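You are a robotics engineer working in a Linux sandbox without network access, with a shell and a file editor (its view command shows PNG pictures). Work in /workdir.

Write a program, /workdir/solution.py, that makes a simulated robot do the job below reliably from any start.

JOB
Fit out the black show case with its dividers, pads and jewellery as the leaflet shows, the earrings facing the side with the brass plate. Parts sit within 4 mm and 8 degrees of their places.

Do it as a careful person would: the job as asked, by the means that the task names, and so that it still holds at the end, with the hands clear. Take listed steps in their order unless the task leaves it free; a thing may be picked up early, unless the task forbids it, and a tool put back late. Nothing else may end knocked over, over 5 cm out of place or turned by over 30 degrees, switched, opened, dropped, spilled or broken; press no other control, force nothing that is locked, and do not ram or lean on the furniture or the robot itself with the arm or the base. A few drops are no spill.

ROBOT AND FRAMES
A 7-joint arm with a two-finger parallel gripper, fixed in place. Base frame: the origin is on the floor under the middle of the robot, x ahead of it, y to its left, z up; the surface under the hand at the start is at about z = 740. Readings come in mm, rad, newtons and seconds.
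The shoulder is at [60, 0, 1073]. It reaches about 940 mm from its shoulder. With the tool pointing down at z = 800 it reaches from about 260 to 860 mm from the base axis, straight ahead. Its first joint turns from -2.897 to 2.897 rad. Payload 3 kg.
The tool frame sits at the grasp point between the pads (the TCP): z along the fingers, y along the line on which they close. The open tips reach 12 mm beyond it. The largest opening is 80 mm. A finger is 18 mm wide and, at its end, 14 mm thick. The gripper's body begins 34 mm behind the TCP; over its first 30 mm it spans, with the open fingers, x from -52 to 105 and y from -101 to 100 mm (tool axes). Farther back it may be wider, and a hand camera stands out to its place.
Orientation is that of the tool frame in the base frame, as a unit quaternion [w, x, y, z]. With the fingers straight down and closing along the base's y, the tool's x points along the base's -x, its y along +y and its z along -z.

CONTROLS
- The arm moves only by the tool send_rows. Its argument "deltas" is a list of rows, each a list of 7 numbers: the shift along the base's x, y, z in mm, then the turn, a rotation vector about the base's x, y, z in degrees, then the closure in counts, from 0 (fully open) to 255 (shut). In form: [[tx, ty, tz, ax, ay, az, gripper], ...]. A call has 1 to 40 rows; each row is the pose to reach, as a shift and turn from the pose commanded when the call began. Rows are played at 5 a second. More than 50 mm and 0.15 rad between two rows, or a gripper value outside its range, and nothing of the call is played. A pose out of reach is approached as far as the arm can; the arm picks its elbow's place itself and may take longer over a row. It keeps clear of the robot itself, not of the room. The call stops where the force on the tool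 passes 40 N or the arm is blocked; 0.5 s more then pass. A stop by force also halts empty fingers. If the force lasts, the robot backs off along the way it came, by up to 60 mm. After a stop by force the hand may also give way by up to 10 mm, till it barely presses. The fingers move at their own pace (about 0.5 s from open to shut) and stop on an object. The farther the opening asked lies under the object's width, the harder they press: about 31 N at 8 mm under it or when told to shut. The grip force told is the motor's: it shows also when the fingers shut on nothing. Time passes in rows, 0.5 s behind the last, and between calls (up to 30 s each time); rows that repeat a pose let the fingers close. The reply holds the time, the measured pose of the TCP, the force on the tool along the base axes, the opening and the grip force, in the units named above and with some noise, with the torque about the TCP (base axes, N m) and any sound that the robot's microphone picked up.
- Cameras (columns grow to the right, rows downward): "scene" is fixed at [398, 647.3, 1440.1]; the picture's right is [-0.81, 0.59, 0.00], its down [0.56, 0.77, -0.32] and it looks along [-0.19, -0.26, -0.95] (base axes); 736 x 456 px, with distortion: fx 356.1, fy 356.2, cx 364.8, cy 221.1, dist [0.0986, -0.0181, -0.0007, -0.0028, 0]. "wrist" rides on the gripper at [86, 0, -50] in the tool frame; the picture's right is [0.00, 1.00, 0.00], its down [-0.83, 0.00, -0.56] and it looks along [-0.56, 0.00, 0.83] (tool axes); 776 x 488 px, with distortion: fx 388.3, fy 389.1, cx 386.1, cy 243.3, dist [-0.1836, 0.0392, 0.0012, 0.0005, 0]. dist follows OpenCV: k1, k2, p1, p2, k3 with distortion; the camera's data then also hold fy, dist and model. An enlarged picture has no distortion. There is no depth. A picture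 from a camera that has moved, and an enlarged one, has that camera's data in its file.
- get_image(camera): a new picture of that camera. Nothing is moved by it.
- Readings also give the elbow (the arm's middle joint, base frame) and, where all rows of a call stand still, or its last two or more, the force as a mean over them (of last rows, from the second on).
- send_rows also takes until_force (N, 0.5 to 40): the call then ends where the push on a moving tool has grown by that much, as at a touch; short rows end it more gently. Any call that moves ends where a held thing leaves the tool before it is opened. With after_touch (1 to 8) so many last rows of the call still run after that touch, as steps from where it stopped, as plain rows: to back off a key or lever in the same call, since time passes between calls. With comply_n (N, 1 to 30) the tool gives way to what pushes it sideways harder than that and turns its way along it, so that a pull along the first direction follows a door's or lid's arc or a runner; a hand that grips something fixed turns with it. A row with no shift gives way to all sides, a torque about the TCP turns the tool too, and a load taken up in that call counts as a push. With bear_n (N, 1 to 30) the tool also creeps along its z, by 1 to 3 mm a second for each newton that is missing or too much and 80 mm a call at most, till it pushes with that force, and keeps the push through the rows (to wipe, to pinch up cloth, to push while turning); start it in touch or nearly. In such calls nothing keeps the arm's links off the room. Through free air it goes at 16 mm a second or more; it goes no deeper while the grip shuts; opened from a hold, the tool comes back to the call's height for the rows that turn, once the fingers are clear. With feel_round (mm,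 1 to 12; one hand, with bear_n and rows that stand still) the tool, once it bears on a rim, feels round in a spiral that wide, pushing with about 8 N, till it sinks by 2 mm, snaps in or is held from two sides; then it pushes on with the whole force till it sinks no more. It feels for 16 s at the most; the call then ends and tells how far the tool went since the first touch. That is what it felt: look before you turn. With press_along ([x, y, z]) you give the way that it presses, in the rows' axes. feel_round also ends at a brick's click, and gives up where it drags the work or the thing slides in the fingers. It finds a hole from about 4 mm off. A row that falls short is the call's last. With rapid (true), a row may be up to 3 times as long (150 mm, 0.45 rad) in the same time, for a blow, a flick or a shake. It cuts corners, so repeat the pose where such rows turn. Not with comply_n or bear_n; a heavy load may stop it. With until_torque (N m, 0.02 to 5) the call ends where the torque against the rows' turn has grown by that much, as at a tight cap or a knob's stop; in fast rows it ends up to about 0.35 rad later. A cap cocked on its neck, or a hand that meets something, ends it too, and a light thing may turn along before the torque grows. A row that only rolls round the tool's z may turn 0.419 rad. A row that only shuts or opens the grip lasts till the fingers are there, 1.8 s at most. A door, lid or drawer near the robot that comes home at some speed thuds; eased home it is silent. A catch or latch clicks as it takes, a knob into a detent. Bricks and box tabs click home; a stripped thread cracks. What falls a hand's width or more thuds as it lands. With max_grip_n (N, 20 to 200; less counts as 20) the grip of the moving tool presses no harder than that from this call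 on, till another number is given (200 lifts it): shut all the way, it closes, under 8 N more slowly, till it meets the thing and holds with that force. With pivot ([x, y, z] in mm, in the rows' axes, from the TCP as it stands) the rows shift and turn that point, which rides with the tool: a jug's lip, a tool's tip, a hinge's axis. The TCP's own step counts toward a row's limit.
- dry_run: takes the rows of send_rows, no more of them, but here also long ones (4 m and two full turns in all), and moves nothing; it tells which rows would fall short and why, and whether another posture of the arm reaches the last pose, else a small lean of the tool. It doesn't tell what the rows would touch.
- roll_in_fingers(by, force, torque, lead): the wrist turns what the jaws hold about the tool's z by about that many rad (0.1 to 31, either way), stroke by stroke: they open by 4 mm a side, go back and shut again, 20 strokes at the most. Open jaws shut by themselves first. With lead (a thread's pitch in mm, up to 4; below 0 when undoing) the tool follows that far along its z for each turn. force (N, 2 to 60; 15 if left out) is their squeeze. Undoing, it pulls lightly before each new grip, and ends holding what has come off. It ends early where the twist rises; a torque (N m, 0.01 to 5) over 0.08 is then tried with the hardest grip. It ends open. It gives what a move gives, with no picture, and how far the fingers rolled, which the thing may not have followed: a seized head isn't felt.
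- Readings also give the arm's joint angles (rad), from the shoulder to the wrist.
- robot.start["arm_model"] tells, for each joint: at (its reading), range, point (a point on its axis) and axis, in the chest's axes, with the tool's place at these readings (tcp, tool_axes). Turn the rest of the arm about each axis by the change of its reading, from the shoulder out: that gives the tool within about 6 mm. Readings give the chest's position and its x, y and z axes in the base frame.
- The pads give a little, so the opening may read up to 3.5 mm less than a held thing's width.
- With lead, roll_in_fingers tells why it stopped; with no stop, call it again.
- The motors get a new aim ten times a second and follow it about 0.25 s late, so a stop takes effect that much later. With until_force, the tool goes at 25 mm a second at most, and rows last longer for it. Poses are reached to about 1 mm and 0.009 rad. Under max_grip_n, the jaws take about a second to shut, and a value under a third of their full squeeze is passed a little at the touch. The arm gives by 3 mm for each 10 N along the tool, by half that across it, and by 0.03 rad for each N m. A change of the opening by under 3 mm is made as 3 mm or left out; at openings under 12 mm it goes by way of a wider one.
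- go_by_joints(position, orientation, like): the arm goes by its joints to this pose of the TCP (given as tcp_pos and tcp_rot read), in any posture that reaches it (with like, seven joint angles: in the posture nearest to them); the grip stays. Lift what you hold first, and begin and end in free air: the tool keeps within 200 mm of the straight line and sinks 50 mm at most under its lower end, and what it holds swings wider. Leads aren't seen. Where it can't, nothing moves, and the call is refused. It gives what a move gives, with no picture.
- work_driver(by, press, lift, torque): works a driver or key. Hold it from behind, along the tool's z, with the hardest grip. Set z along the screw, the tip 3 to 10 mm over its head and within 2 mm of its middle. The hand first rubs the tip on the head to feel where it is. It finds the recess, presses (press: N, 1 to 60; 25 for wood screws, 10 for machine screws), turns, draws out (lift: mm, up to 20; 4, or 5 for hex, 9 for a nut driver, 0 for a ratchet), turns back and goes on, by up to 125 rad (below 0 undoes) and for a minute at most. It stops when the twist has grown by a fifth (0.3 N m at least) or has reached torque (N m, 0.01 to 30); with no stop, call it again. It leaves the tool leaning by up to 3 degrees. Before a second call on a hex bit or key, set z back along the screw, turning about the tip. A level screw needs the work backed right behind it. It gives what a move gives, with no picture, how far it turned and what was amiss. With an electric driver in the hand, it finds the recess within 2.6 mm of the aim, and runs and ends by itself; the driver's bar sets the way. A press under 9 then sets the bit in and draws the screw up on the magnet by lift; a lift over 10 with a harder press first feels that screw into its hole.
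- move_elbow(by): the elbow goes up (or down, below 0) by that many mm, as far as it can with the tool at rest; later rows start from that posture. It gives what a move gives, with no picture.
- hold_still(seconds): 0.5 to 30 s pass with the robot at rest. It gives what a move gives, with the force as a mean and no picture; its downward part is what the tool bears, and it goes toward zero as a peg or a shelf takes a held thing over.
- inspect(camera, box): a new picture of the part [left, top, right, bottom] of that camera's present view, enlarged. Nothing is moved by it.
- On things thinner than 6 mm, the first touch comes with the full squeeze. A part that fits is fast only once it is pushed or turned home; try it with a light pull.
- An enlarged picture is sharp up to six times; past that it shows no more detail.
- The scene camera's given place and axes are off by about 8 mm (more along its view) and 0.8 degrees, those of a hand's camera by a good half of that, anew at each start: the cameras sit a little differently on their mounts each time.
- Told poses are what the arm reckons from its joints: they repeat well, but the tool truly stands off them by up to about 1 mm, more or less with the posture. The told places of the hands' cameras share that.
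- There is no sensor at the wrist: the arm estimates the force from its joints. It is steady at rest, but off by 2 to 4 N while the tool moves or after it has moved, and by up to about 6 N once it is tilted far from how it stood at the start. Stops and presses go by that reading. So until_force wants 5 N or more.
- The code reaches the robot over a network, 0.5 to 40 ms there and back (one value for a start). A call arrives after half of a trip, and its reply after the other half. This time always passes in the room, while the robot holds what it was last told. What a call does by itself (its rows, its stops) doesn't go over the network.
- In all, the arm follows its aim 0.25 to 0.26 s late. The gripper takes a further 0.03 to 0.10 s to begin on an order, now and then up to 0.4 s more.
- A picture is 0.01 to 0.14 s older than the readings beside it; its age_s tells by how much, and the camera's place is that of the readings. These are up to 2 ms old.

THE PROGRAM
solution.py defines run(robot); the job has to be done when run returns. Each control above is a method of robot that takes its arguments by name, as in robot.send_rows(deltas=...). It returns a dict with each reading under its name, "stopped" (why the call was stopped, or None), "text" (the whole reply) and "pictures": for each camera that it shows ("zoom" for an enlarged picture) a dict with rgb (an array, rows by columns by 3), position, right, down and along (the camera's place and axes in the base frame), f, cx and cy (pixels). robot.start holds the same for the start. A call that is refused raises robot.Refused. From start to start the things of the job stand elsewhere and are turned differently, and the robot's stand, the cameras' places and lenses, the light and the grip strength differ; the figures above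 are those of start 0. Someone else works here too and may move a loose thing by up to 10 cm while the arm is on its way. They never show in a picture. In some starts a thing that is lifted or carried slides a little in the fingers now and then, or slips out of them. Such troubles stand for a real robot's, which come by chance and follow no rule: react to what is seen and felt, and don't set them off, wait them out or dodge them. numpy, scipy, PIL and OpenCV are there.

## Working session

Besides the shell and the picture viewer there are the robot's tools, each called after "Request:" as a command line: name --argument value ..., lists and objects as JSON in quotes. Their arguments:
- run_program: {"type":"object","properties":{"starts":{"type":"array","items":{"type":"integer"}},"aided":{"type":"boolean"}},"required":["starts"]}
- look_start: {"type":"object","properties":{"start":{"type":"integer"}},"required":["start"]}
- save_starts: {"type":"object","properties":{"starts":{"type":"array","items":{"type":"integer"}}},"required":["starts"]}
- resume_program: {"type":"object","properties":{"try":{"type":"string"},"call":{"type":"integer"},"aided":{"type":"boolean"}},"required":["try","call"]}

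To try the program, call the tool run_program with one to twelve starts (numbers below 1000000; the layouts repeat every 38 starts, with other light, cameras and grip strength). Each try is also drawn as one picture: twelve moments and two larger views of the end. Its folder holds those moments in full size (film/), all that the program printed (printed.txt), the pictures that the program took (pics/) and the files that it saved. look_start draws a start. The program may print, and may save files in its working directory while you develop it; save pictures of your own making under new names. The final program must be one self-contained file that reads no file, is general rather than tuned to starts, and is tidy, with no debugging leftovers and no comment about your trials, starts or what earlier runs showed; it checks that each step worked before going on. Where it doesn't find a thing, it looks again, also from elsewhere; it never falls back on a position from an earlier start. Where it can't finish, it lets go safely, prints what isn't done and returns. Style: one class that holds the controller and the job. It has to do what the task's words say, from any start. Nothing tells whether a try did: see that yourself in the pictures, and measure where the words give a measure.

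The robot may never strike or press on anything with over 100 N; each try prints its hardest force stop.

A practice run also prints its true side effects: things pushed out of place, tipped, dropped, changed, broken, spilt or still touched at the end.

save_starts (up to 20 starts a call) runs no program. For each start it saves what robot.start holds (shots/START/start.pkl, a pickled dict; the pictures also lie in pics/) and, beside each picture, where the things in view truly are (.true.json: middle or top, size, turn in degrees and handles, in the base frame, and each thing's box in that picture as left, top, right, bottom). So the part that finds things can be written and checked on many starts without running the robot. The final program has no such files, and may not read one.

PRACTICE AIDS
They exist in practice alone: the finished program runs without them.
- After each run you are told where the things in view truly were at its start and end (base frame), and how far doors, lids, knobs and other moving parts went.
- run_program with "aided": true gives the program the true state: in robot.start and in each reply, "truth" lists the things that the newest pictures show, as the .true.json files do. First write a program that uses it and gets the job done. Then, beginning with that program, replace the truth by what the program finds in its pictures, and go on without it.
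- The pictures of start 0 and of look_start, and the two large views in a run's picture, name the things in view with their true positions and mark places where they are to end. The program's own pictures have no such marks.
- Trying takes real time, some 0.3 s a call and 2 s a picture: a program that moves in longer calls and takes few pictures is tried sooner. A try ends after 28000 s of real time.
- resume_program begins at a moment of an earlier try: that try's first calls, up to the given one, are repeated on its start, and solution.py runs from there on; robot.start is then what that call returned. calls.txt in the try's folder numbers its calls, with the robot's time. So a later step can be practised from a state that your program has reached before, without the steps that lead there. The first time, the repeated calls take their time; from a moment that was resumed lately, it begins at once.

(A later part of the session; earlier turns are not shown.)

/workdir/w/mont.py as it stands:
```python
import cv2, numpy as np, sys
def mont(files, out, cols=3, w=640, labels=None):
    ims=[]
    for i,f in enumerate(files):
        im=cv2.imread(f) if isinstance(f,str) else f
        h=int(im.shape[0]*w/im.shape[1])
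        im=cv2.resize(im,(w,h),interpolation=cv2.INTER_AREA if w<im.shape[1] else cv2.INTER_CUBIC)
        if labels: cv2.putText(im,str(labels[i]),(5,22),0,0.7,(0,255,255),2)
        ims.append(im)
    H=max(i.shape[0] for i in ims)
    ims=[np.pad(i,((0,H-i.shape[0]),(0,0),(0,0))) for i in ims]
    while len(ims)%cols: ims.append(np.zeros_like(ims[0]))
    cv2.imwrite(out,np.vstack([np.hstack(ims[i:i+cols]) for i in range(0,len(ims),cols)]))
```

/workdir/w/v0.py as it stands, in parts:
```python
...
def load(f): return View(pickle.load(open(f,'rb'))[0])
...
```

Request:
run_program --starts '[13,17]' --aided true

```text
start 13: the program ran to its end; ended at 98 s after 87 calls; force stops 0; side effects: none; picture: runs/010_start13/film.png
truly, at the start (base frame, mm): black show case middle [607.0, 394.0, 764.0], turned -45.0 degrees; long divider middle [507.0, 295.0, 765.0], turned -45.0 degrees; short divider middle [483.0, 270.0, 765.0], turned -45.0 degrees; short divider middle [458.0, 246.0, 765.0], turned -45.0 degrees; cream slotted pad middle [498.0, 567.0, 758.0], turned -45.0 degrees; pink earring card middle [896.0, 167.0, 785.0], turned -45.0 degrees; cream slotted pad middle [477.0, 688.0, 757.0], turned 73.0 degrees; black earring card middle [777.0, 288.0, 785.0], turned -45.0 degrees; cream slotted pad middle [394.0, 495.0, 758.0], turned 172.0 degrees; teal earring card middle [837.0, 227.0, 785.0], turned -45.0 degrees; blue finger pad middle [341.0, 633.0, 770.0], turned 136.0 degrees; gold band ring middle [257.0, 500.0, 753.0], turned -83.0 degrees; narrow gold bangle middle [276.0, 390.0, 754.0], turned -115.0 degrees; blue finger pad middle [702.0, 206.0, 770.0], turned -45.0 degrees; silver band ring middle [359.0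, 300.0, 750.0], turned 26.0 degrees; narrow silver bangle middle [638.0, 68.0, 755.0], turned -112.0 degrees
truly, at the end (base frame, mm): black show case middle [607.0, 394.0, 764.0], turned -45.0 degrees; long divider middle [507.0, 295.0, 765.0], turned -45.0 degrees; short divider middle [483.0, 270.0, 765.0], turned -45.0 degrees; short divider middle [458.0, 246.0, 765.0], turned -45.0 degrees; cream slotted pad middle [498.0, 567.0, 758.0], turned -45.0 degrees; pink earring card middle [896.0, 167.0, 785.0], turned -45.0 degrees; cream slotted pad middle [477.0, 688.0, 757.0], turned 73.0 degrees; black earring card middle [777.0, 288.0, 785.0], turned -45.0 degrees; cream slotted pad middle [394.0, 495.0, 758.0], turned 172.0 degrees; teal earring card middle [837.0, 227.0, 785.0], turned -45.0 degrees; blue finger pad middle [341.0, 633.0, 770.0], turned 136.0 degrees; gold band ring middle [257.0, 500.0, 753.0], turned -83.0 degrees; narrow gold bangle middle [276.0, 390.0, 754.0], turned -115.0 degrees; blue finger pad middle [702.0, 206.0, 770.0], turned -45.0 degrees; silver band ring middle [359.0, 300.0, 750.0], turned 26.0 degrees; red drum pad middle [820.0, 47.0, 768.0], turned 39.0 degrees

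start 17: the program ran to its end; ended at 74 s after 66 calls; force stops 0; side effects: none; picture: runs/010_start17/film.png
truly, at the start (base frame, mm): black show case middle [563.0, 540.0, 764.0], turned 127.0 degrees; long divider middle [450.0, 428.0, 765.0], turned -47.0 degrees; short divider middle [424.0, 404.0, 765.0], turned -47.0 degrees; short divider middle [399.0, 380.0, 765.0], turned -47.0 degrees; cream slotted pad middle [447.0, 701.0, 758.0], turned -47.0 degrees; pink earring card middle [836.0, 291.0, 785.0], turned -47.0 degrees; cream slotted pad middle [371.0, 781.0, 758.0], turned -47.0 degrees; black earring card middle [719.0, 415.0, 785.0], turned -47.0 degrees; cream slotted pad middle [367.0, 625.0, 758.0], turned -47.0 degrees; teal earring card middle [777.0, 353.0, 785.0], turned -47.0 degrees; blue finger pad middle [212.0, 667.0, 770.0], turned 2.0 degrees; gold band ring middle [474.0, 258.0, 751.0], turned 73.0 degrees; narrow gold bangle middle [289.0, 557.0, 755.0], turned -25.0 degrees; blue finger pad middle [653.0, 351.0, 770.0], turned -68.0 degrees; silver band ring middle [797.0, 213.0, 753.0], turned 170.0 degrees; narrow silver bangle middle [652.0, 143.0, 755.0], turned -149.0 degrees
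truly, at the end (base frame, mm): black show case middle [563.0, 540.0, 764.0], turned 127.0 degrees; long divider middle [450.0, 428.0, 765.0], turned -47.0 degrees; short divider middle [424.0, 404.0, 765.0], turned -47.0 degrees; short divider middle [399.0, 380.0, 765.0], turned -47.0 degrees; cream slotted pad middle [447.0, 701.0, 758.0], turned -47.0 degrees; pink earring card middle [836.0, 291.0, 785.0], turned -47.0 degrees; cream slotted pad middle [371.0, 781.0, 758.0], turned -47.0 degrees; black earring card middle [719.0, 415.0, 785.0], turned -47.0 degrees; cream slotted pad middle [367.0, 625.0, 758.0], turned -47.0 degrees; teal earring card middle [777.0, 353.0, 785.0], turned -47.0 degrees; blue finger pad middle [212.0, 667.0, 770.0], turned 2.0 degrees; gold band ring middle [474.0, 258.0, 751.0], turned 73.0 degrees; narrow gold bangle middle [289.0, 557.0, 755.0], turned -25.0 degrees; blue finger pad middle [653.0, 351.0, 770.0], turned -68.0 degrees; silver band ring middle [797.0, 213.0, 753.0], turned 170.0 degrees; narrow silver bangle middle [652.0, 143.0, 755.0], turned -149.0 degrees
short survey0
```

```bash
cd /workdir/w; ls ../runs; python3 -c "
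from mont import *
import pickle
D=pickle.load(open('../runs/010_start13/data.pkl','rb'))['views']
k=list(D)[:10]+[n for n in D if 'silver band' in n]
mont([D[n].image[...,::-1].copy() for n in k],'m.png',cols=4,w=440,labels=k)
"
```

```text
002_start1
004_start2
005_start2
006_start2
007_start2
008_start2
009_start2
010_start13
010_start17
```

View /workdir/w/m.png

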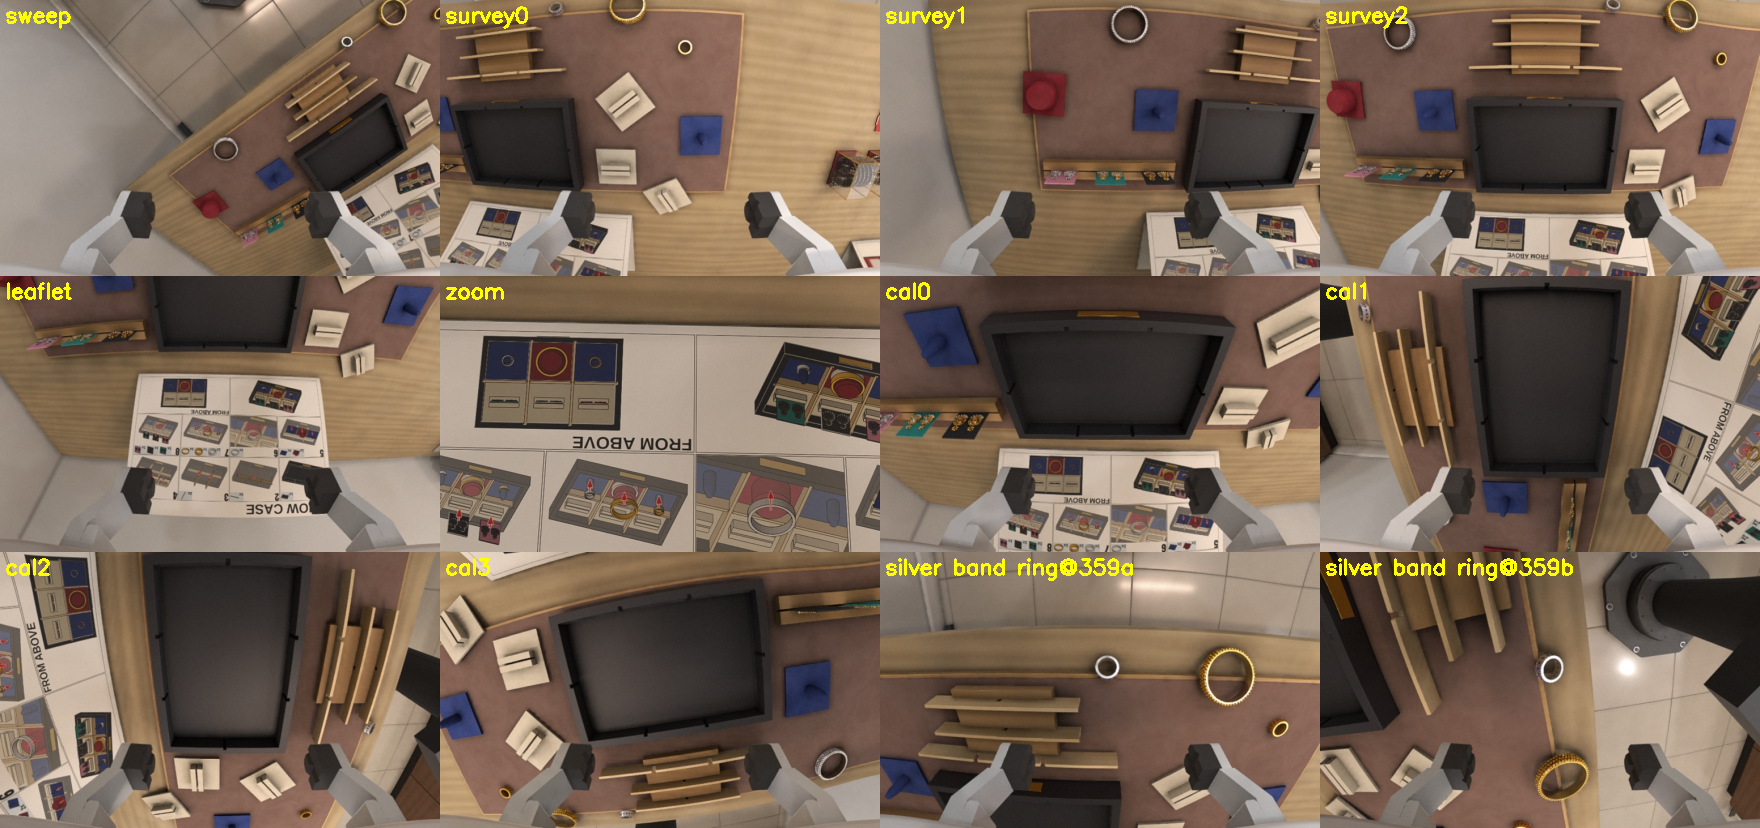

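```bash
cd /workdir; ls; ls src w runs; wc -l src/*; cat src/a_geometry.py
```

```text
pics
runs
shots
solution.py
src
start0
w
runs:
002_start1
004_start2
005_start2
006_start2
007_start2
008_start2
009_start2
010_start13
010_start17

src:
a_geometry.py
b_vision.py
c_arm.py

w:
base.py
cal.py
collect.py
geo.py
geo2.py
geo3.py
m.png
m2.png
mont.py
mount2.npy
o0.png
o1.png
o2.png
o3.png
o4.png
o5.png
o6.png
o7.png
o8.png
o_blue0.png
o_blue1.png
o_blue2.png
o_blue3.png
o_card0.png
o_card1.png
o_card2.png
o_card3.png
o_crack0.png
o_crack1.png
o_crack2.png
o_crack3.png
o_crack4.png
o_crack5.png
o_cream0.png
o_cream1.png
o_cream2.png
o_cream3.png
o_gban0.png
o_gban1.png
o_gban2.png
o_gban3.png
o_gring0.png
o_gring1.png
o_gring2.png
o_gring3.png
o_long0.png
o_long1.png
o_long2.png
o_long3.png
o_long4.png
o_rack0.png
o_rack1.png
o_rack2.png
o_rack3.png
o_rack4.png
o_red0.png
o_red1.png
o_red2.png
o_red3.png
o_sban0.png
o_sban1.png
o_sban2.png
o_sban3.png
o_short0.png
o_short1.png
o_short2.png
o_short3.png
o_short4.png
sc0.png
sc12.png
sc24.png
sc36.png
tr.py
v0.py
wr0.png
wr12.png
wr24.png
wr36.png
  268 src/a_geometry.py
  155 src/b_vision.py
  114 src/c_arm.py
  537 total
"""Fits out the black show case with dividers, pads and jewellery as its leaflet shows.

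The parts are found with the hand camera, first by colour and outline and then by fitting the
edges of their shapes. A held part and its place are measured in one picture just before the
part goes in. Lengths are in mm and angles in rad; a pose is a 4 x 4 matrix.
"""
from itertools import product
from types import SimpleNamespace

import cv2
import numpy as np
from scipy.ndimage import gaussian_filter1d
from scipy.spatial.transform import Rotation

DEG = np.pi / 180
UP = np.array([0.0, 0.0, 1.0])
TOOL_DOWN = np.diag([-1.0, 1.0, -1.0])


# ---------------------------------------------------------------- poses

def turn(vector):
    return Rotation.from_rotvec(vector).as_matrix()


def turn_vector(matrix):
    return Rotation.from_matrix(matrix[:3, :3]).as_rotvec()


def pose_of(position=(0, 0, 0), axes=np.eye(3)):
    pose = np.eye(4)
    pose[:3, :3], pose[:3, 3] = axes, position
    return pose


def flat(x, y, z, yaw=0.0):
    return pose_of((x, y, z), turn(UP * yaw))


def twist(six):
    return pose_of(six[:3], turn(six[3:6]))


def inverse(pose):
    return pose_of(-pose[:3, :3].T @ pose[:3, 3], pose[:3, :3].T)


def carry(pose, points):
    return np.asarray(points, float) @ pose[:3, :3].T + pose[:3, 3]


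def shifted(pose, shift):
    return pose_of(pose[:3, 3] + shift, pose[:3, :3])


def heading(vector):
    return np.arctan2(vector[1], vector[0])


def tilt_of(pose):
    return np.arccos(np.clip(pose[2, 2], -1, 1))


def unit(vectors):
    return vectors / (np.linalg.norm(vectors, axis=-1, keepdims=True) + 1e-12)


def swing(start, end):
    """The rotation vector of the shortest turn from one direction to another."""
    axis = np.cross(start, end)
    return unit(axis) * np.arctan2(np.linalg.norm(axis), np.dot(start, end))


def tool_axes(yaw, lean=0.0):
    """Fingers down with the camera looking towards yaw; a lean swings the tips that way."""
    return turn(UP * yaw) @ turn([0, -lean, 0]) @ TOOL_DOWN


# ---------------------------------------------------------------- shapes
# A solid is a row [normal, offset] for each of its faces. An edge sample is a row of its
# point, its tangent and the normals of the two faces that meet there.

def box(low, high):
    return np.c_[np.vstack([np.eye(3), -np.eye(3)]), np.r_[high, -np.array(low, float)]]


def prism(radius, bottom, top):
    angles = np.arange(12) * np.pi / 6
    walls = np.c_[np.cos(angles), np.sin(angles), np.zeros(12), np.full(12, radius)]
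    return np.vstack([walls, [0, 0, 1, top], [0, 0, -1, -bottom]])


def line(start, end, normal, other, spacing=4.0):
    start, end = np.array(start, float), np.array(end, float)
    count = max(2, round(np.linalg.norm(end - start) / spacing))
    steps = (np.arange(count)[:, None] + 0.5) / count
    return np.c_[start + (end - start) * steps,
                 np.tile(np.r_[unit(end - start), normal, other], (count, 1))]


def box_edges(low, high, spacing=4.0, foot=True):
    corners, edges = np.array([low, high], float), []
    for along, first, second in product(range(3), (0, 1), (0, 1)):
        a, b = [axis for axis in range(3) if axis != along]
        if b == 2 and second == 0 and not foot:
            continue
        start, end = corners[0].copy(), corners[1].copy()
        start[a] = end[a] = corners[first, a]
        start[b] = end[b] = corners[second, b]
        trim = (end - start) * 0.08 if end[along] - start[along] < 12 else unit(end - start)
        edges.append(line(start + trim, end - trim, np.eye(3)[a] * (2 * first - 1),
                          np.eye(3)[b] * (2 * second - 1), spacing))
    return np.vstack(edges)


def circle(radius, z, normal, other, count=36):
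    """Normals are given as (outward, upward)."""
    angles = np.arange(count) * 2 * np.pi / count
    out = np.c_[np.cos(angles), np.sin(angles), np.zeros(count)]
    return np.c_[out * radius + UP * z, np.cross(UP, out),
                 out * normal[0] + UP * normal[1], out * other[0] + UP * other[1]]


def cone_outline(cone, eye):
    """The two lines along which a cone (radius, z, radius, z) is seen to end."""
    r0, z0, r1, z1 = cone
    reach = (r0 + (r1 - r0) * (eye[2] - z0) / (z1 - z0)) / max(np.hypot(*eye[:2]), 1e-6)
    edges = [np.zeros((0, 12))]
    for side in (1, -1) if abs(reach) < 0.9 else ():
        angle = heading(eye) + side * np.arccos(reach)
        out = np.array([np.cos(angle), np.sin(angle), 0])
        edges.append(line(out * r0 + UP * z0, out * r1 + UP * z1, unit(eye), unit(eye), 2.5))
    return np.vstack(edges)


def shape(kind, half, height, solids, edges, cones=(), turns=1, hollow=False):
    """The origin is under the middle of the foot; turns counts the yaws that look alike."""
    return SimpleNamespace(kind=kind, half=np.array(half, float), height=height, solids=solids,
                           edges=np.vstack(edges), cones=cones, turns=turns, hollow=hollow)


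def case_shape():
    (x, y), (a, b), top = CASE_OUTER, CASE_INNER, CASE_HEIGHT
    solids, edges = [box((-x, -y, 0), (x, y, CASE_FLOOR))], []
    slots = [(s * a, 0, (s, 0, 0)) for s in (1, -1)]
    slots += [(q * PITCH / 2, s * b, (0, s, 0)) for s, q in product((1, -1), repeat=2)]
    for s in (1, -1):
        solids += [box((min(s * a, s * x), -y, 0), (max(s * a, s * x), y, top)),
                   box((-x, min(s * b, s * y), 0), (x, max(s * b, s * y), top))]
        edges += [line((3 - x, s * y, top), (x - 3, s * y, top), UP, UP),
                  line((s * x, 3 - y, top), (s * x, y - 3, top), UP, UP)]
        for u, v in ((3 - a, -45), (-35, 35), (45, a - 3)):
            edges.append(line((u, s * b, top), (v, s * b, top), (0, -s, 0), (0, -s, 0)))
        for u, v in ((3 - b, -5), (5, b - 3)):
            edges.append(line((s * a, u, top), (s * a, v, top), (-s, 0, 0), (-s, 0, 0)))
    for u, v, out in slots:
        mouth, out = np.array([u, v, top]), np.array(out, float)
        side = np.cross(UP, out)
        edges.append(line(mouth + 3.9 * out - side, mouth + 3.9 * out + side, UP, UP))
        edges += [line(mouth + s * side + out, mouth + s * side + 3 * out, UP, UP)
                  for s in (2.3, -2.3)]
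    return shape("case", CASE_OUTER, top, solids, edges, turns=2)


def divider_shape(kind, half, notches):
    low, high = (-half, -2, 0), (half, 2, DIVIDER_HEIGHT)
    edges = box_edges(low, high, 3.0)
    edges = edges[(edges[:, 2] > 1) | (np.abs(edges[:, 0]) > 54)]
    for x in notches:
        edges = edges[np.abs(edges[:, 0] - x) > 4.5]
    ends = [line((s * half, -1.2, high[2]), (s * half, 1.2, high[2]), UP, (s, 0, 0), 0.4)
            for s in (1, -1)]
    return shape(kind, (half, 2), DIVIDER_HEIGHT, [box(low, high)], [edges, *ends], turns=2)


def pad_shape(kind, height, solids, edges, cones=(), turns=4):
    low, high = (-PAD_HALF, -PAD_HALF, 2.0), (PAD_HALF, PAD_HALF, PAD_TOP)
    return shape(kind, (PAD_HALF, PAD_HALF), height, [box(low, high), *solids],
                 [box_edges(low, high, 3.0), *edges], cones, turns)


def cream_shape():
    bars = [((-27, a, PAD_TOP), (27, b, 19)) for a, b in ((1.42, 9.95), (-9.95, -1.42))]
    return pad_shape("cream", 19, [box(*bar) for bar in bars],
                     [box_edges(*bar, 3.0, foot=False) for bar in bars], turns=2)


def band_shape(kind, inner, lip, outer, height):
    edges = [circle(lip, height, (0, 1), (0, 1)), circle(inner, height, (0, 1), (0, 1)),
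             circle(lip, 0, (0, -1), (1, -0.3) if lip == outer else (0, -1)),
             circle(inner, 0, (0, -1), (0, -1))]
    return shape(kind, (outer, outer), height, [prism(outer, 0, height)], edges,
                 [(outer, 1.5, outer, height - 1.5)], turns=0, hollow=True)


def slab_shape(kind, half_x, half_y, height, spacing=4.0, foot=False):
    low, high = (-half_x, -half_y, 0), (half_x, half_y, height)
    return shape(kind, (half_x, half_y), height, [box(low, high)],
                 [box_edges(low, high, spacing, foot)], turns=2)


def card_holder_shape():
    bars = [((-124.8, a, 0), (124.8, b, 14)) for a, b in ((1.5, 18), (-18, -1.5))]
    return shape("card holder", (124.8, 18), 14, [box(*bar) for bar in bars],
                 [box_edges(*bar, foot=False) for bar in bars], turns=2)


CASE_OUTER, CASE_INNER, CASE_HEIGHT, CASE_FLOOR = (128.85, 88.85), (117.95, 77.95), 30.0, 5.0
PITCH, DIVIDER_HEIGHT, PAD_HALF, PAD_TOP = 80.0, 22.0, 37.33, 5.4
TABLE_Z, BOARD_HEIGHT = 740.0, 9.0

CASE = case_shape()
LONG = divider_shape("long", 121.35, (-PITCH / 2, PITCH / 2))
SHORT = divider_shape("short", 81.4, ())
CREAM = cream_shape()
BLUE = pad_shape("blue", 41.5, [prism(7.6, PAD_TOP, 31), prism(5.5, 31, 41.5)],
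                 [circle(4.05, 41.5, (0, 1), (0, 1), 10)], [(7.6, 8, 7.6, 30), (7.25, 32, 4.4, 40.5)])
RED = pad_shape("red", 38.3, [prism(23.9, PAD_TOP, 33.2), prism(21, 33.2, 38.3)],
                [circle(23.9, 33.2, (0.7, 0.7), (1, 0)), circle(19.9, 38.3, (0, 1), (0, 1))],
                [(23.9, 8, 23.9, 32)])
RING = band_shape("ring", 8.3, 10.45, 10.45, 9.0)
BANGLE = band_shape("bangle", 26.1, 28.0, 29.8, 12.0)
CARD = slab_shape("card", 25, 1, 64, 3.0, foot=True)
DIVIDER_HOLDER = slab_shape("divider holder", 50.5, 49, 12)
CARD_HOLDER = card_holder_shape()


def placed(solid, pose, grow=0.0):
    normals = solid[:, :3] @ pose[:3, :3].T
    return np.c_[normals, solid[:, 3] + normals @ pose[:3, 3] + grow]


def gap(points, solids):
    """How far the points stay outside of all the solids; below zero where one is inside."""
    return min(((points @ s[:, :3].T - s[:, 3]).max(1).min() for s in solids), default=np.inf)


def hidden(eye, points, solids):
    """Which points have one of the solids between them and the eye."""
    rays, covered = points - eye, np.zeros(len(points), bool)
    for solid in solids:
        rate = rays @ solid[:, :3].T + 1e-9
        at = (solid[:, 3] - solid[:, :3] @ eye) / rate
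        enter = np.where(rate < 0, at, 0).max(1)
        covered |= (enter < np.where(rate > 0, at, 1).min(1)) & (enter < 1)
    return covered


# ---------------------------------------------------------------- the hand, in the tool's axes

def finger_boxes(opening):
    boxes = []
    for x, thick, back, front in ((9, 14.5, -9, 12), (10, 22, -22, -9), (12, 30, -36, -22)):
        near, far = opening / 2, opening / 2 + thick
        boxes += [((-x, near, back), (x, far, front)), ((-x, -far, back), (x, -near, front))]
    return boxes


def skin(low, high, spacing):
    """Points all over the outside of a box."""
    grid = np.meshgrid(*[np.linspace(a, b, int((b - a) / spacing) + 2) for a, b in zip(low, high)])
    points = np.stack(grid, -1).reshape(-1, 3)
    return points[((points == low) | (points == high)).any(1)]


HAND_BODY = np.vstack([skin((-52, -101, -110), (52, 101, -34), 12),
                       skin((52, -45, -110), (105, 45, -34), 12),
                       skin((-70, -70, -280), (70, 70, -110), 35)])
```

```bash
cd /workdir; cat src/b_vision.py; cat src/c_arm.py; cat w/collect.py
```

```text
# ---------------------------------------------------------------- pictures and edge fits

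def project(view, points):
    """Pixels of points given in the camera's axes."""
    depth = np.maximum(points[..., 2], 1)
    x, y = points[..., 0] / depth, points[..., 1] / depth
    k1, k2, p1, p2, k3 = view.dist
    r = np.minimum(x * x + y * y, 3)
    gain = 1 + r * (k1 + r * (k2 + r * k3))
    return np.stack([x * gain + 2 * p1 * x * y + p2 * (r + 2 * x * x),
                     y * gain + p1 * (r + 2 * y * y) + 2 * p2 * x * y], -1) * view.focal + view.centre


def sample(image, pixels, kind=cv2.INTER_LINEAR):
    pixels = pixels.astype(np.float32)
    return cv2.remap(image, pixels[..., 0], pixels[..., 1], kind, borderMode=cv2.BORDER_REPLICATE)


def in_sight(view, points, blockers=(), border=4):
    """Which points of the base frame lie in the picture with nothing in front of them."""
    local = carry(inverse(view.camera), points)
    pixels, size = project(view, local), np.array(view.image.shape[1::-1])
    seen = (local[:, 2] > 15) & ((pixels > border) & (pixels < size - border)).all(1)
    seen[seen] = ~hidden(view.camera[:3, 3], points[seen], [*view.fingers, *blockers])
    return seen


def visible_edges(view, form, pose, blockers):
    eye = carry(inverse(pose), view.camera[:3, 3])
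    edges = np.vstack([form.edges, *[cone_outline(cone, eye) for cone in form.cones]])
    towards = unit(eye - edges[:, :3])
    facing = np.maximum((edges[:, 6:9] * towards).sum(1), (edges[:, 9:] * towards).sum(1))
    edges = edges[(facing > 0.12) & (np.abs((edges[:, 3:6] * towards).sum(1)) < 0.96)]
    own = [] if form.hollow else [placed(solid, pose, -0.5) for solid in form.solids]
    return edges[in_sight(view, carry(pose, edges[:, :3]), [*own, *blockers])]


def find_edges(view, to_camera, edges, reach):
    """Seeks a step in colour up to reach pixels across each sample: where, which way, how clear."""
    pixels = project(view, carry(to_camera, edges[:, :3]))
    along = unit(project(view, carry(to_camera, edges[:, :3] + 0.1 * edges[:, 3:6])) - pixels)
    across = np.c_[-along[:, 1], along[:, 0]]
    offsets = np.arange(-reach - 3, reach + 3.1, 0.5)
    rays = pixels[:, None] + across[:, None] * offsets[:, None]
    profile = np.mean([sample(view.image, rays + k * along[:, None], cv2.INTER_CUBIC)
                       for k in (-2, -1, 0, 1, 2)], 0)
    slope = 2 * gaussian_filter1d(profile, 1.6, axis=1, order=1)
    size = np.linalg.norm(slope, axis=2)
    contrast = np.linalg.norm(slope / (gaussian_filter1d(profile, 3, axis=1) + 0.06), axis=2)
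    peaks = (size[:, 1:-1] > size[:, :-2]) & (size[:, 1:-1] >= size[:, 2:])
    merit = peaks * (np.abs(offsets[1:-1]) <= reach) * np.minimum(contrast[:, 1:-1], 0.25)
    merit *= np.exp(-(offsets[1:-1] / reach) ** 2)
    rows, best = np.arange(len(edges)), merit.argmax(1) + 1
    before, at, after = size[rows, best - 1], size[rows, best], size[rows, best + 1]
    offset = offsets[best] + np.clip(0.25 * (before - after) / (before - 2 * at + after - 1e-9), -1, 1)
    clear = np.clip((contrast[rows, best] - 0.03) / 0.08, 0, 1) * (merit.max(1) > 0)
    return pixels + across * offset[:, None], across, clear


def fit_edges(views, samples, model, spread, reaches):
    """Finds the numbers x, expected within spread of zero, that lay the samples on the edges seen.

    model(x) gives the shape's pose in each view's camera, samples(x) its visible samples there.
    Returns x and the share of the samples that lie on an edge.
    """
    spread, x, support = np.array(spread, float), np.zeros(len(spread)), 0.0
    for reach in reaches:
        sets = samples(x)
        if sum(len(edges) for edges in sets) < 12:
            return x, 0.0
        found = [find_edges(view, to_camera, edges, reach) if len(edges) else None
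                 for view, to_camera, edges in zip(views, model(x), sets)]

        def misses(numbers):
            return np.concatenate([((project(view, carry(to_camera, edges[:, :3])) - hit[0]) * hit[1]).sum(1)
                                   for view, to_camera, edges, hit in zip(views, model(numbers), sets, found)
                                   if hit])

        clear, miss = np.concatenate([hit[2] for hit in found if hit]), misses(x)
        slopes = np.array([(misses(x + nudge) - miss) * 1e3 for nudge in np.diag(spread) * 1e-3]).T
        step = np.zeros(len(x))
        for _ in range(6):
            weight = clear / (1 + ((miss + slopes @ step) / (0.3 * reach)) ** 2) ** 2 * 4 / reach
            step = -np.linalg.solve(slopes.T @ (slopes * weight[:, None]) + np.eye(len(x)),
                                    slopes.T @ (weight * miss) + x / spread)
        x = x + step * spread
        support = np.mean(clear * np.exp(-((miss + slopes @ step) / 1.2) ** 2))
    return x, support


def fit_pose(views, form, pose, spread, reaches, blockers=(), pivot=None):
    """Fits a shape near a pose; spread holds for shifts along and turns about the pivot's axes."""
    pivot = pose @ flat(0, 0, form.height / 2) if pivot is None else pivot
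    rest, eyes = inverse(pivot) @ pose, [inverse(view.camera) for view in views]

    def moved(x):
        return pivot @ twist(x) @ rest

    x, support = fit_edges(views, lambda x: [visible_edges(v, form, moved(x), blockers) for v in views],
                           lambda x: [eye @ moved(x) for eye in eyes], spread, reaches)
    return moved(x), support


def plan_view(view, frame, half, step):
    """The picture as seen from straight above on the frame's plane, and where it is known."""
    u, v = np.meshgrid(*[np.arange(-h, h + step / 2, step) for h in half])
    points = carry(frame, np.stack([u, v, 0 * u], -1))
    known = in_sight(view, points[::3, ::3].reshape(-1, 3)).reshape(u[::3, ::3].shape)
    known = np.repeat(np.repeat(known, 3, 0), 3, 1)[:u.shape[0], :u.shape[1]]
    smooth = cv2.GaussianBlur(view.image, (0, 0), 0.7)
    return SimpleNamespace(colours=sample(smooth, project(view, carry(inverse(view.camera), points))),
                           known=known, frame=frame, half=np.array(half, float), step=step)


def rectangles(plan, values, half, band, yaws, count):
    """The best places for a rectangle whose values exceed those along each of its four sides."""
    rows, columns = values.shape
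    side = int(np.hypot(rows, columns)) | 1
    layers = np.dstack([values * plan.known, plan.known]).astype(np.float32)
    a, b, w = (max(1, round(length / plan.step - 0.5)) for length in (*half, band / 2))
    best, best_yaw = np.full(values.shape, -9, np.float32), np.zeros(values.shape)
    for yaw in yaws:
        warp = cv2.getRotationMatrix2D(((columns - 1) / 2, (rows - 1) / 2), yaw / DEG, 1)
        warp[:, 2] += ((side - columns) / 2, (side - rows) / 2)
        turned = cv2.warpAffine(layers, warp, (side, side))

        def mean(p, q, least, default):
            total = cv2.blur(turned, (2 * p + 1, 2 * q + 1))
            return np.where(total[..., 1] > least, total[..., 0] / (total[..., 1] + 1e-6), default)

        inside = mean(a, b, 0.6, -9)
        ends, sides = mean(w, b, 0.3, 0.5 * inside), mean(a, w, 0.3, 0.5 * inside)
        around = [np.roll(ends, s * (a + w + 1), 1) for s in (1, -1)]
        around += [np.roll(sides, s * (b + w + 1), 0) for s in (1, -1)]
        score = inside - 0.5 * (np.max(around, 0) + np.mean(around, 0))
        score = cv2.warpAffine(np.where(inside > -9, score, -9).astype(np.float32), warp, (columns, rows),
                               flags=cv2.WARP_INVERSE_MAP | cv2.INTER_NEAREST)
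        best_yaw[score > best] = yaw
        best = np.maximum(best, score)
    return peaks(plan, best, best_yaw, half, count)


def peaks(plan, score, yaws, half, count):
    """The highest scores with their poses, each clear of the outlines of those before it."""
    found = []
    for _ in range(count):
        row, column = np.unravel_index(score.argmax(), score.shape)
        x, y = np.array([column, row]) * plan.step - plan.half
        found.append((float(score[row, column]), plan.frame @ flat(x, y, 0, yaws[row, column])))
        size = (2 * np.array(half) + 16) / plan.step
        outline = cv2.boxPoints(((float(column), float(row)), tuple(size), yaws[row, column] / DEG))
        cv2.fillConvexPoly(score, outline.astype(np.int32), -9)
    return found


# ---------------------------------------------------------------- the controller and the job

class ShowCaseFitter:
    """Moves the arm, keeps track of the things on the table and does the job."""

    def __init__(self, robot):
        self.robot = robot
        self.grip = 0
        self.things = []
        self.held = None
        self.note(robot.start)
        self.aim = self.tool
        picture = robot.start["pictures"]["wrist"]
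        self.told_mount = inverse(self.tool) @ pose_of(picture["position"], self.camera_axes(picture))
        self.mount = self.told_mount
        model = robot.start["arm_model"]
        self.shoulder = np.add(robot.start["chest position"], model["point"][1])
        low, high = model["range"][6]
        self.yaw_range = (-high + 0.1, -low - 0.1)

    # ------------------------------------------------------------ readings

    def note(self, reply):
        w, x, y, z = reply["tcp_rot"]
        self.tool = pose_of(reply["tcp_pos"], Rotation.from_quat([x, y, z, w]).as_matrix())
        self.force = np.array(reply["force"], float)
        self.opening = reply["grip_width"]
        self.stopped = reply["stopped"]

    def rest(self):
        self.note(self.robot.hold_still(seconds=0.5))

    @staticmethod
    def camera_axes(picture):
        axes = np.array([picture["right"], picture["down"], picture["along"]]).T
        return Rotation.from_matrix(axes).as_matrix()

    def look(self, zoom=None):
        """A picture of the hand camera, or of a box in it, with the arm at rest."""
        self.rest()
        if zoom is None:
            picture = self.robot.get_image(camera="wrist")["pictures"]["wrist"]
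        else:
            picture = self.robot.inspect(camera="wrist", box=zoom)["pictures"]["zoom"]
        # The camera's axes are told more finely than the tool's.
        tool = pose_of(self.tool[:3, 3], self.camera_axes(picture) @ self.told_mount[:3, :3].T)
        return SimpleNamespace(
            image=picture["rgb"].astype(np.float32) / 255, tool=tool, camera=tool @ self.mount,
            focal=np.array([picture["f"], picture.get("fy", picture["f"])]),
            centre=np.array([picture["cx"], picture["cy"]]), dist=picture.get("dist", np.zeros(5)),
            fingers=[placed(box(*corners), tool, 1.5) for corners in finger_boxes(self.opening)])

    # ------------------------------------------------------------ reach and clearance

    def lean_and_yaw(self, pose):
        """Splits the tool's turn; the yaw is unwrapped the way the last joint can go."""
        lean = swing(-UP, pose[:3, 2])
        middle = heading(pose[:3, 3] - self.shoulder) + np.mean(self.yaw_range)
        yaw = heading((turn(-lean) @ pose[:3, :3] @ TOOL_DOWN)[:, 0])
        return lean, middle + (yaw - middle + np.pi) % (2 * np.pi) - np.pi

    def stretch(self, pose):
        """The distance from the shoulder to the wrist."""
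        arm = pose[:3, 3] - 207 * pose[:3, 2] - self.shoulder
        along = arm @ pose[:3, 2]
        return np.hypot(np.linalg.norm(arm - along * pose[:3, 2]) - 88, along)

    def in_reach(self, pose):
        yaw = self.lean_and_yaw(pose)[1] - heading(pose[:3, 3] - self.shoulder)
        return 235 < self.stretch(pose) < 708 and self.yaw_range[0] < yaw < self.yaw_range[1]

    def solids(self, without=(), grow=0.0):
        return [placed(solid, thing.pose, grow) for thing in self.things
                if thing.pose is not None and thing is not self.held
                and not any(thing is other for other in without) for solid in thing.form.solids]

    # ------------------------------------------------------------ motion

    def between(self, start, end, step=45.0):
        """Poses along a straight line, as far apart as two rows may be."""
        (lean0, yaw0), (lean1, yaw1) = self.lean_and_yaw(start), self.lean_and_yaw(end)
        shift = end[:3, 3] - start[:3, 3]
        count = np.ceil(max(np.linalg.norm(shift) / step, 1,
                            (np.linalg.norm(lean1 - lean0) + abs(yaw1 - yaw0)) / 0.14))
        return [pose_of(start[:3, 3] + k * shift,
                        turn(lean0 + k * (lean1 - lean0)) @ tool_axes(yaw0 + k * (yaw1 - yaw0)))
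                for k in np.arange(1, count + 1) / count]

    def rows(self, poses):
        return [[*map(float, pose[:3, 3] - self.aim[:3, 3]),
                 *map(float, turn_vector(pose[:3, :3] @ self.aim[:3, :3].T) / DEG), self.grip]
                for pose in poses]

    def follow(self, poses, **options):
        """Plays the poses as rows and tells whether the arm got to the last one."""
        for first in range(0, len(poses), 40):
            part = poses[first:first + 40]
            reply = self.robot.send_rows(deltas=self.rows(part), **options)
            self.note(reply)
            self.aim = part[-1]
            if self.stopped or "out of reach" in reply["text"]:
                self.aim = self.tool
                return False
        return True

    def move(self, pose, step=45.0, **options):
        return self.follow(self.between(self.aim, pose, step), **options)

    def camera_pose(self, target, distance, yaw, slant):
        """The tool's pose that has the camera look at a point, slant off the vertical."""
        axes = tool_axes(yaw, slant - np.arccos(self.mount[2, 2]))
        return pose_of(target - axes @ carry(self.mount, (0, -0.08 * distance, distance)), axes)

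import pickle
def run(robot):
    s=ShowCaseFitter(robot); out={'start_truth':robot.start['truth'],'mount':s.mount}; V=out['views']={}
    def shot(name,pose,zoom=None):
        if pose is not None:
            z=max(pose[2,3],s.aim[2,3],900); ok=s.move(shifted(s.aim,UP*(z-s.aim[2,3]))) and s.move(shifted(pose,UP*(z-pose[2,3]))) and s.move(pose)
            if not ok: print('short',name)
        v=s.look(zoom); v.image=(v.image*255+.5).astype(np.uint8); V[name]=v
    def first(ps):
        for p in ps:
            if s.in_reach(p): return p
        print('none')
    az=np.clip(heading(s.tool[:3,3]),-.2,.8)
    shot('sweep',s.camera_pose(np.array([560*np.cos(az),560*np.sin(az),770]),470,az,25*DEG))
    T=robot.start['truth']; c=[t for t in T if 'case' in t['name']][0]; yaw=c['yaw']*DEG
    if np.cos(yaw+np.pi/2-heading(c['centre']))<0: yaw+=np.pi
    C=flat(*c['centre'][:2],749,yaw); f=yaw+np.pi/2
    for i,x in enumerate((-290,290,0)):
        shot('survey%d'%i,first(s.camera_pose(carry(C,(x,-50,0)),380,f,a*DEG) for a in range(20,50,4)))
    shot('leaflet',first(s.camera_pose(carry(C,(0,170,60)),440,f,a*DEG) for a in range(44,70,4)))
    shot('zoom',None,[266,150,506,300])
    top=carry(C,(0,0,30))
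    shot('cal0',first(s.camera_pose(top,250,f,a*DEG) for a in range(45,70,4)))
    shot('cal1',first(s.camera_pose(top,250,f+b*DEG,a*DEG) for b in (-90,-75,-60) for a in (25,34)))
    shot('cal2',first(s.camera_pose(top,250,f+b*DEG,a*DEG) for b in (90,75) for a in (25,34)))
    shot('cal3',first(s.camera_pose(top,250,f+b*DEG,a*DEG) for b in (170,150) for a in (15,5,0)))
    for t in T:
        if ('ring' in t['name'] and 'card' not in t['name']) or (t['tilt']>0 and 'card' not in t['name']):
            p=np.array(t['centre']); az=heading(p-s.shoulder); n='%s@%d'%(t['name'],p[0])
            shot(n+'a',first(s.camera_pose(p,200,az+b*DEG,a*DEG) for b in (0,90) for a in (25,34,45,55)))
            shot(n+'b',first(s.camera_pose(p,170,az+b*DEG,a*DEG) for b in (80,60,30) for a in (25,34,45,55)))
    pickle.dump(out,open('data.pkl','wb'))
```

```bash
cd /workdir; head -c 2500 runs/010_start17/calls.txt; ls runs/010_start17; cat w/tr.py w/mont.py; nproc; free -g; python -c "
import pickle
d=pickle.load(open('runs/010_start17/data.pkl','rb'))
for t in d['start_truth']: print(t)
print(d['views'].keys())
"
```

```text
1 1.3 s send_rows
2 3.2 s send_rows
3 3.9 s send_rows
4 5.0 s hold_still
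5 5.0 s get_image
6 5.7 s send_rows
7 8.4 s send_rows
8 9.4 s hold_still
9 9.4 s get_image
10 10.2 s send_rows
11 13.8 s send_rows
12 14.9 s send_rows
13 15.9 s hold_still
14 15.9 s get_image
15 16.6 s send_rows
16 18.5 s send_rows
17 19.2 s send_rows
18 20.3 s hold_still
19 20.3 s get_image
20 21.2 s send_rows
21 22.3 s send_rows
22 23.0 s send_rows
23 24.0 s hold_still
24 24.0 s get_image
25 25.0 s hold_still
26 25.0 s inspect
27 25.8 s send_rows
28 26.8 s send_rows
29 28.1 s send_rows
30 29.1 s hold_still
31 29.1 s get_image
32 29.9 s send_rows
33 33.0 s send_rows
34 33.7 s send_rows
35 34.7 s hold_still
36 34.7 s get_image
37 35.4 s send_rows
38 41.0 s send_rows
39 41.7 s send_rows
40 42.8 s hold_still
41 42.8 s get_image
42 43.5 s send_rows
43 46.6 s send_rows
44 47.3 s send_rows
45 48.3 s hold_still
46 48.3 s get_image
47 49.0 s send_rows
48 54.8 s send_rows
49 55.6 s send_rows
50 56.7 s hold_still
51 56.7 s get_image
52 57.4 s send_rows
53 60.3 s send_rows
54 61.2 s send_rows
55 62.2 s hold_still
56 62.2 s get_image
57 63.1 s send_rows
58 66.5 s send_rows
59 67.3 s send_rows
60 68.3 s hold_still
61 68.3 s get_image
62 69.0 s send_rows
63 72.0 s send_rows
64 72.9 s send_rows
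65 73.9 s hold_still
66 73.9 s get_image
calls.txt
data.pkl
film
film.png
pics
printed.txt
solution.py
import pickle,json,numpy as np
def truth(i):
    T={}
    for c in ('scene','wrist'):
        for t in json.load(open(f'/workdir/shots/{i}/pics/000_{c}.true.json'))['things']:
            T[(t['name'],tuple(t['centre']))]=t
    return list(T.values())
import cv2, numpy as np, sys
def mont(files, out, cols=3, w=640, labels=None):
    ims=[]
    for i,f in enumerate(files):
        im=cv2.imread(f) if isinstance(f,str) else f
        h=int(im.shape[0]*w/im.shape[1])
        im=cv2.resize(im,(w,h),interpolation=cv2.INTER_AREA if w<im.shape[1] else cv2.INTER_CUBIC)
        if labels: cv2.putText(im,str(labels[i]),(5,22),0,0.7,(0,255,255),2)
        ims.append(im)
    H=max(i.shape[0] for i in ims)
    ims=[np.pad(i,((0,H-i.shape[0]),(0,0),(0,0))) for i in ims]
    while len(ims)%cols: ims.append(np.zeros_like(ims[0]))
    cv2.imwrite(out,np.vstack([np.hstack(ims[i:i+cols]) for i in range(0,len(ims),cols)]))
2
               total        used        free      shared  buff/cache   available
Mem:               3           0           3           0           0           3
Swap:              0           0           0
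{'name': 'black show case', 'centre': [563.0, 540.0, 764.0], 'size': [258.0, 178.0, 30.0], 'yaw': 127.0, 'tilt': 0, 'foot_top_z': [749.0, 779.0]}
{'name': 'long divider', 'centre': [450.0, 428.0, 765.0], 'size': [243.0, 4.0, 22.0], 'yaw': -47.0, 'tilt': 0, 'foot_top_z': [754.0, 776.0]}
{'name': 'short divider', 'centre': [424.0, 404.0, 765.0], 'size': [163.0, 4.0, 22.0], 'yaw': -47.0, 'tilt': 0, 'foot_top_z': [754.0, 776.0]}
{'name': 'short divider', 'centre': [399.0, 380.0, 765.0], 'size': [163.0, 4.0, 22.0], 'yaw': -47.0, 'tilt': 0, 'foot_top_z': [754.0, 776.0]}
{'name': 'cream slotted pad', 'centre': [447.0, 701.0, 758.0], 'size': [75.0, 75.0, 19.0], 'yaw': -47.0, 'tilt': 0, 'foot_top_z': [749.0, 768.0]}
{'name': 'pink earring card', 'centre': [836.0, 291.0, 785.0], 'size': [50.0, 5.0, 64.0], 'yaw': -47.0, 'tilt': 5, 'foot_top_z': [753.0, 817.0]}
{'name': 'cream slotted pad', 'centre': [371.0, 781.0, 758.0], 'size': [75.0, 75.0, 19.0], 'yaw': -47.0, 'tilt': 0, 'foot_top_z': [749.0, 768.0]}
{'name': 'black earring card', 'centre': [719.0, 415.0, 785.0], 'size': [50.0, 5.0, 64.0], 'yaw': -47.0, 'tilt': 5, 'foot_top_z': [753.0, 817.0]}
{'name': 'cream slotted pad', 'centre': [367.0, 625.0, 758.0], 'size': [75.0, 75.0, 19.0], 'yaw': -47.0, 'tilt': 0, 'foot_top_z': [749.0, 768.0]}
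{'name': 'teal earring card', 'centre': [777.0, 353.0, 785.0], 'size': [50.0, 5.0, 64.0], 'yaw': -47.0, 'tilt': 5, 'foot_top_z': [753.0, 817.0]}
{'name': 'blue finger pad', 'centre': [212.0, 667.0, 770.0], 'size': [75.0, 75.0, 42.0], 'yaw': 2.0, 'tilt': 0, 'foot_top_z': [749.0, 791.0]}
{'name': 'gold band ring', 'centre': [474.0, 258.0, 751.0], 'size': [23.0, 21.0, 9.0], 'yaw': 73.0, 'tilt': 43, 'foot_top_z': [738.0, 764.0]}
{'name': 'narrow gold bangle', 'centre': [289.0, 557.0, 755.0], 'size': [60.0, 60.0, 12.0], 'yaw': -25.0, 'tilt': 0, 'foot_top_z': [749.0, 761.0]}
{'name': 'blue finger pad', 'centre': [653.0, 351.0, 770.0], 'size': [75.0, 75.0, 42.0], 'yaw': -68.0, 'tilt': 0, 'foot_top_z': [749.0, 791.0]}
{'name': 'silver band ring', 'centre': [797.0, 213.0, 753.0], 'size': [23.0, 21.0, 9.0], 'yaw': 170.0, 'tilt': 0, 'foot_top_z': [749.0, 758.0]}
{'name': 'narrow silver bangle', 'centre': [652.0, 143.0, 755.0], 'size': [60.0, 60.0, 12.0], 'yaw': -149.0, 'tilt': 0, 'foot_top_z': [749.0, 761.0]}
dict_keys(['sweep', 'survey0', 'survey1', 'survey2', 'leaflet', 'zoom', 'cal0', 'cal1', 'cal2', 'cal3', 'gold band ring@474a', 'gold band ring@474b', 'silver band ring@797a', 'silver band ring@797b'])
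```

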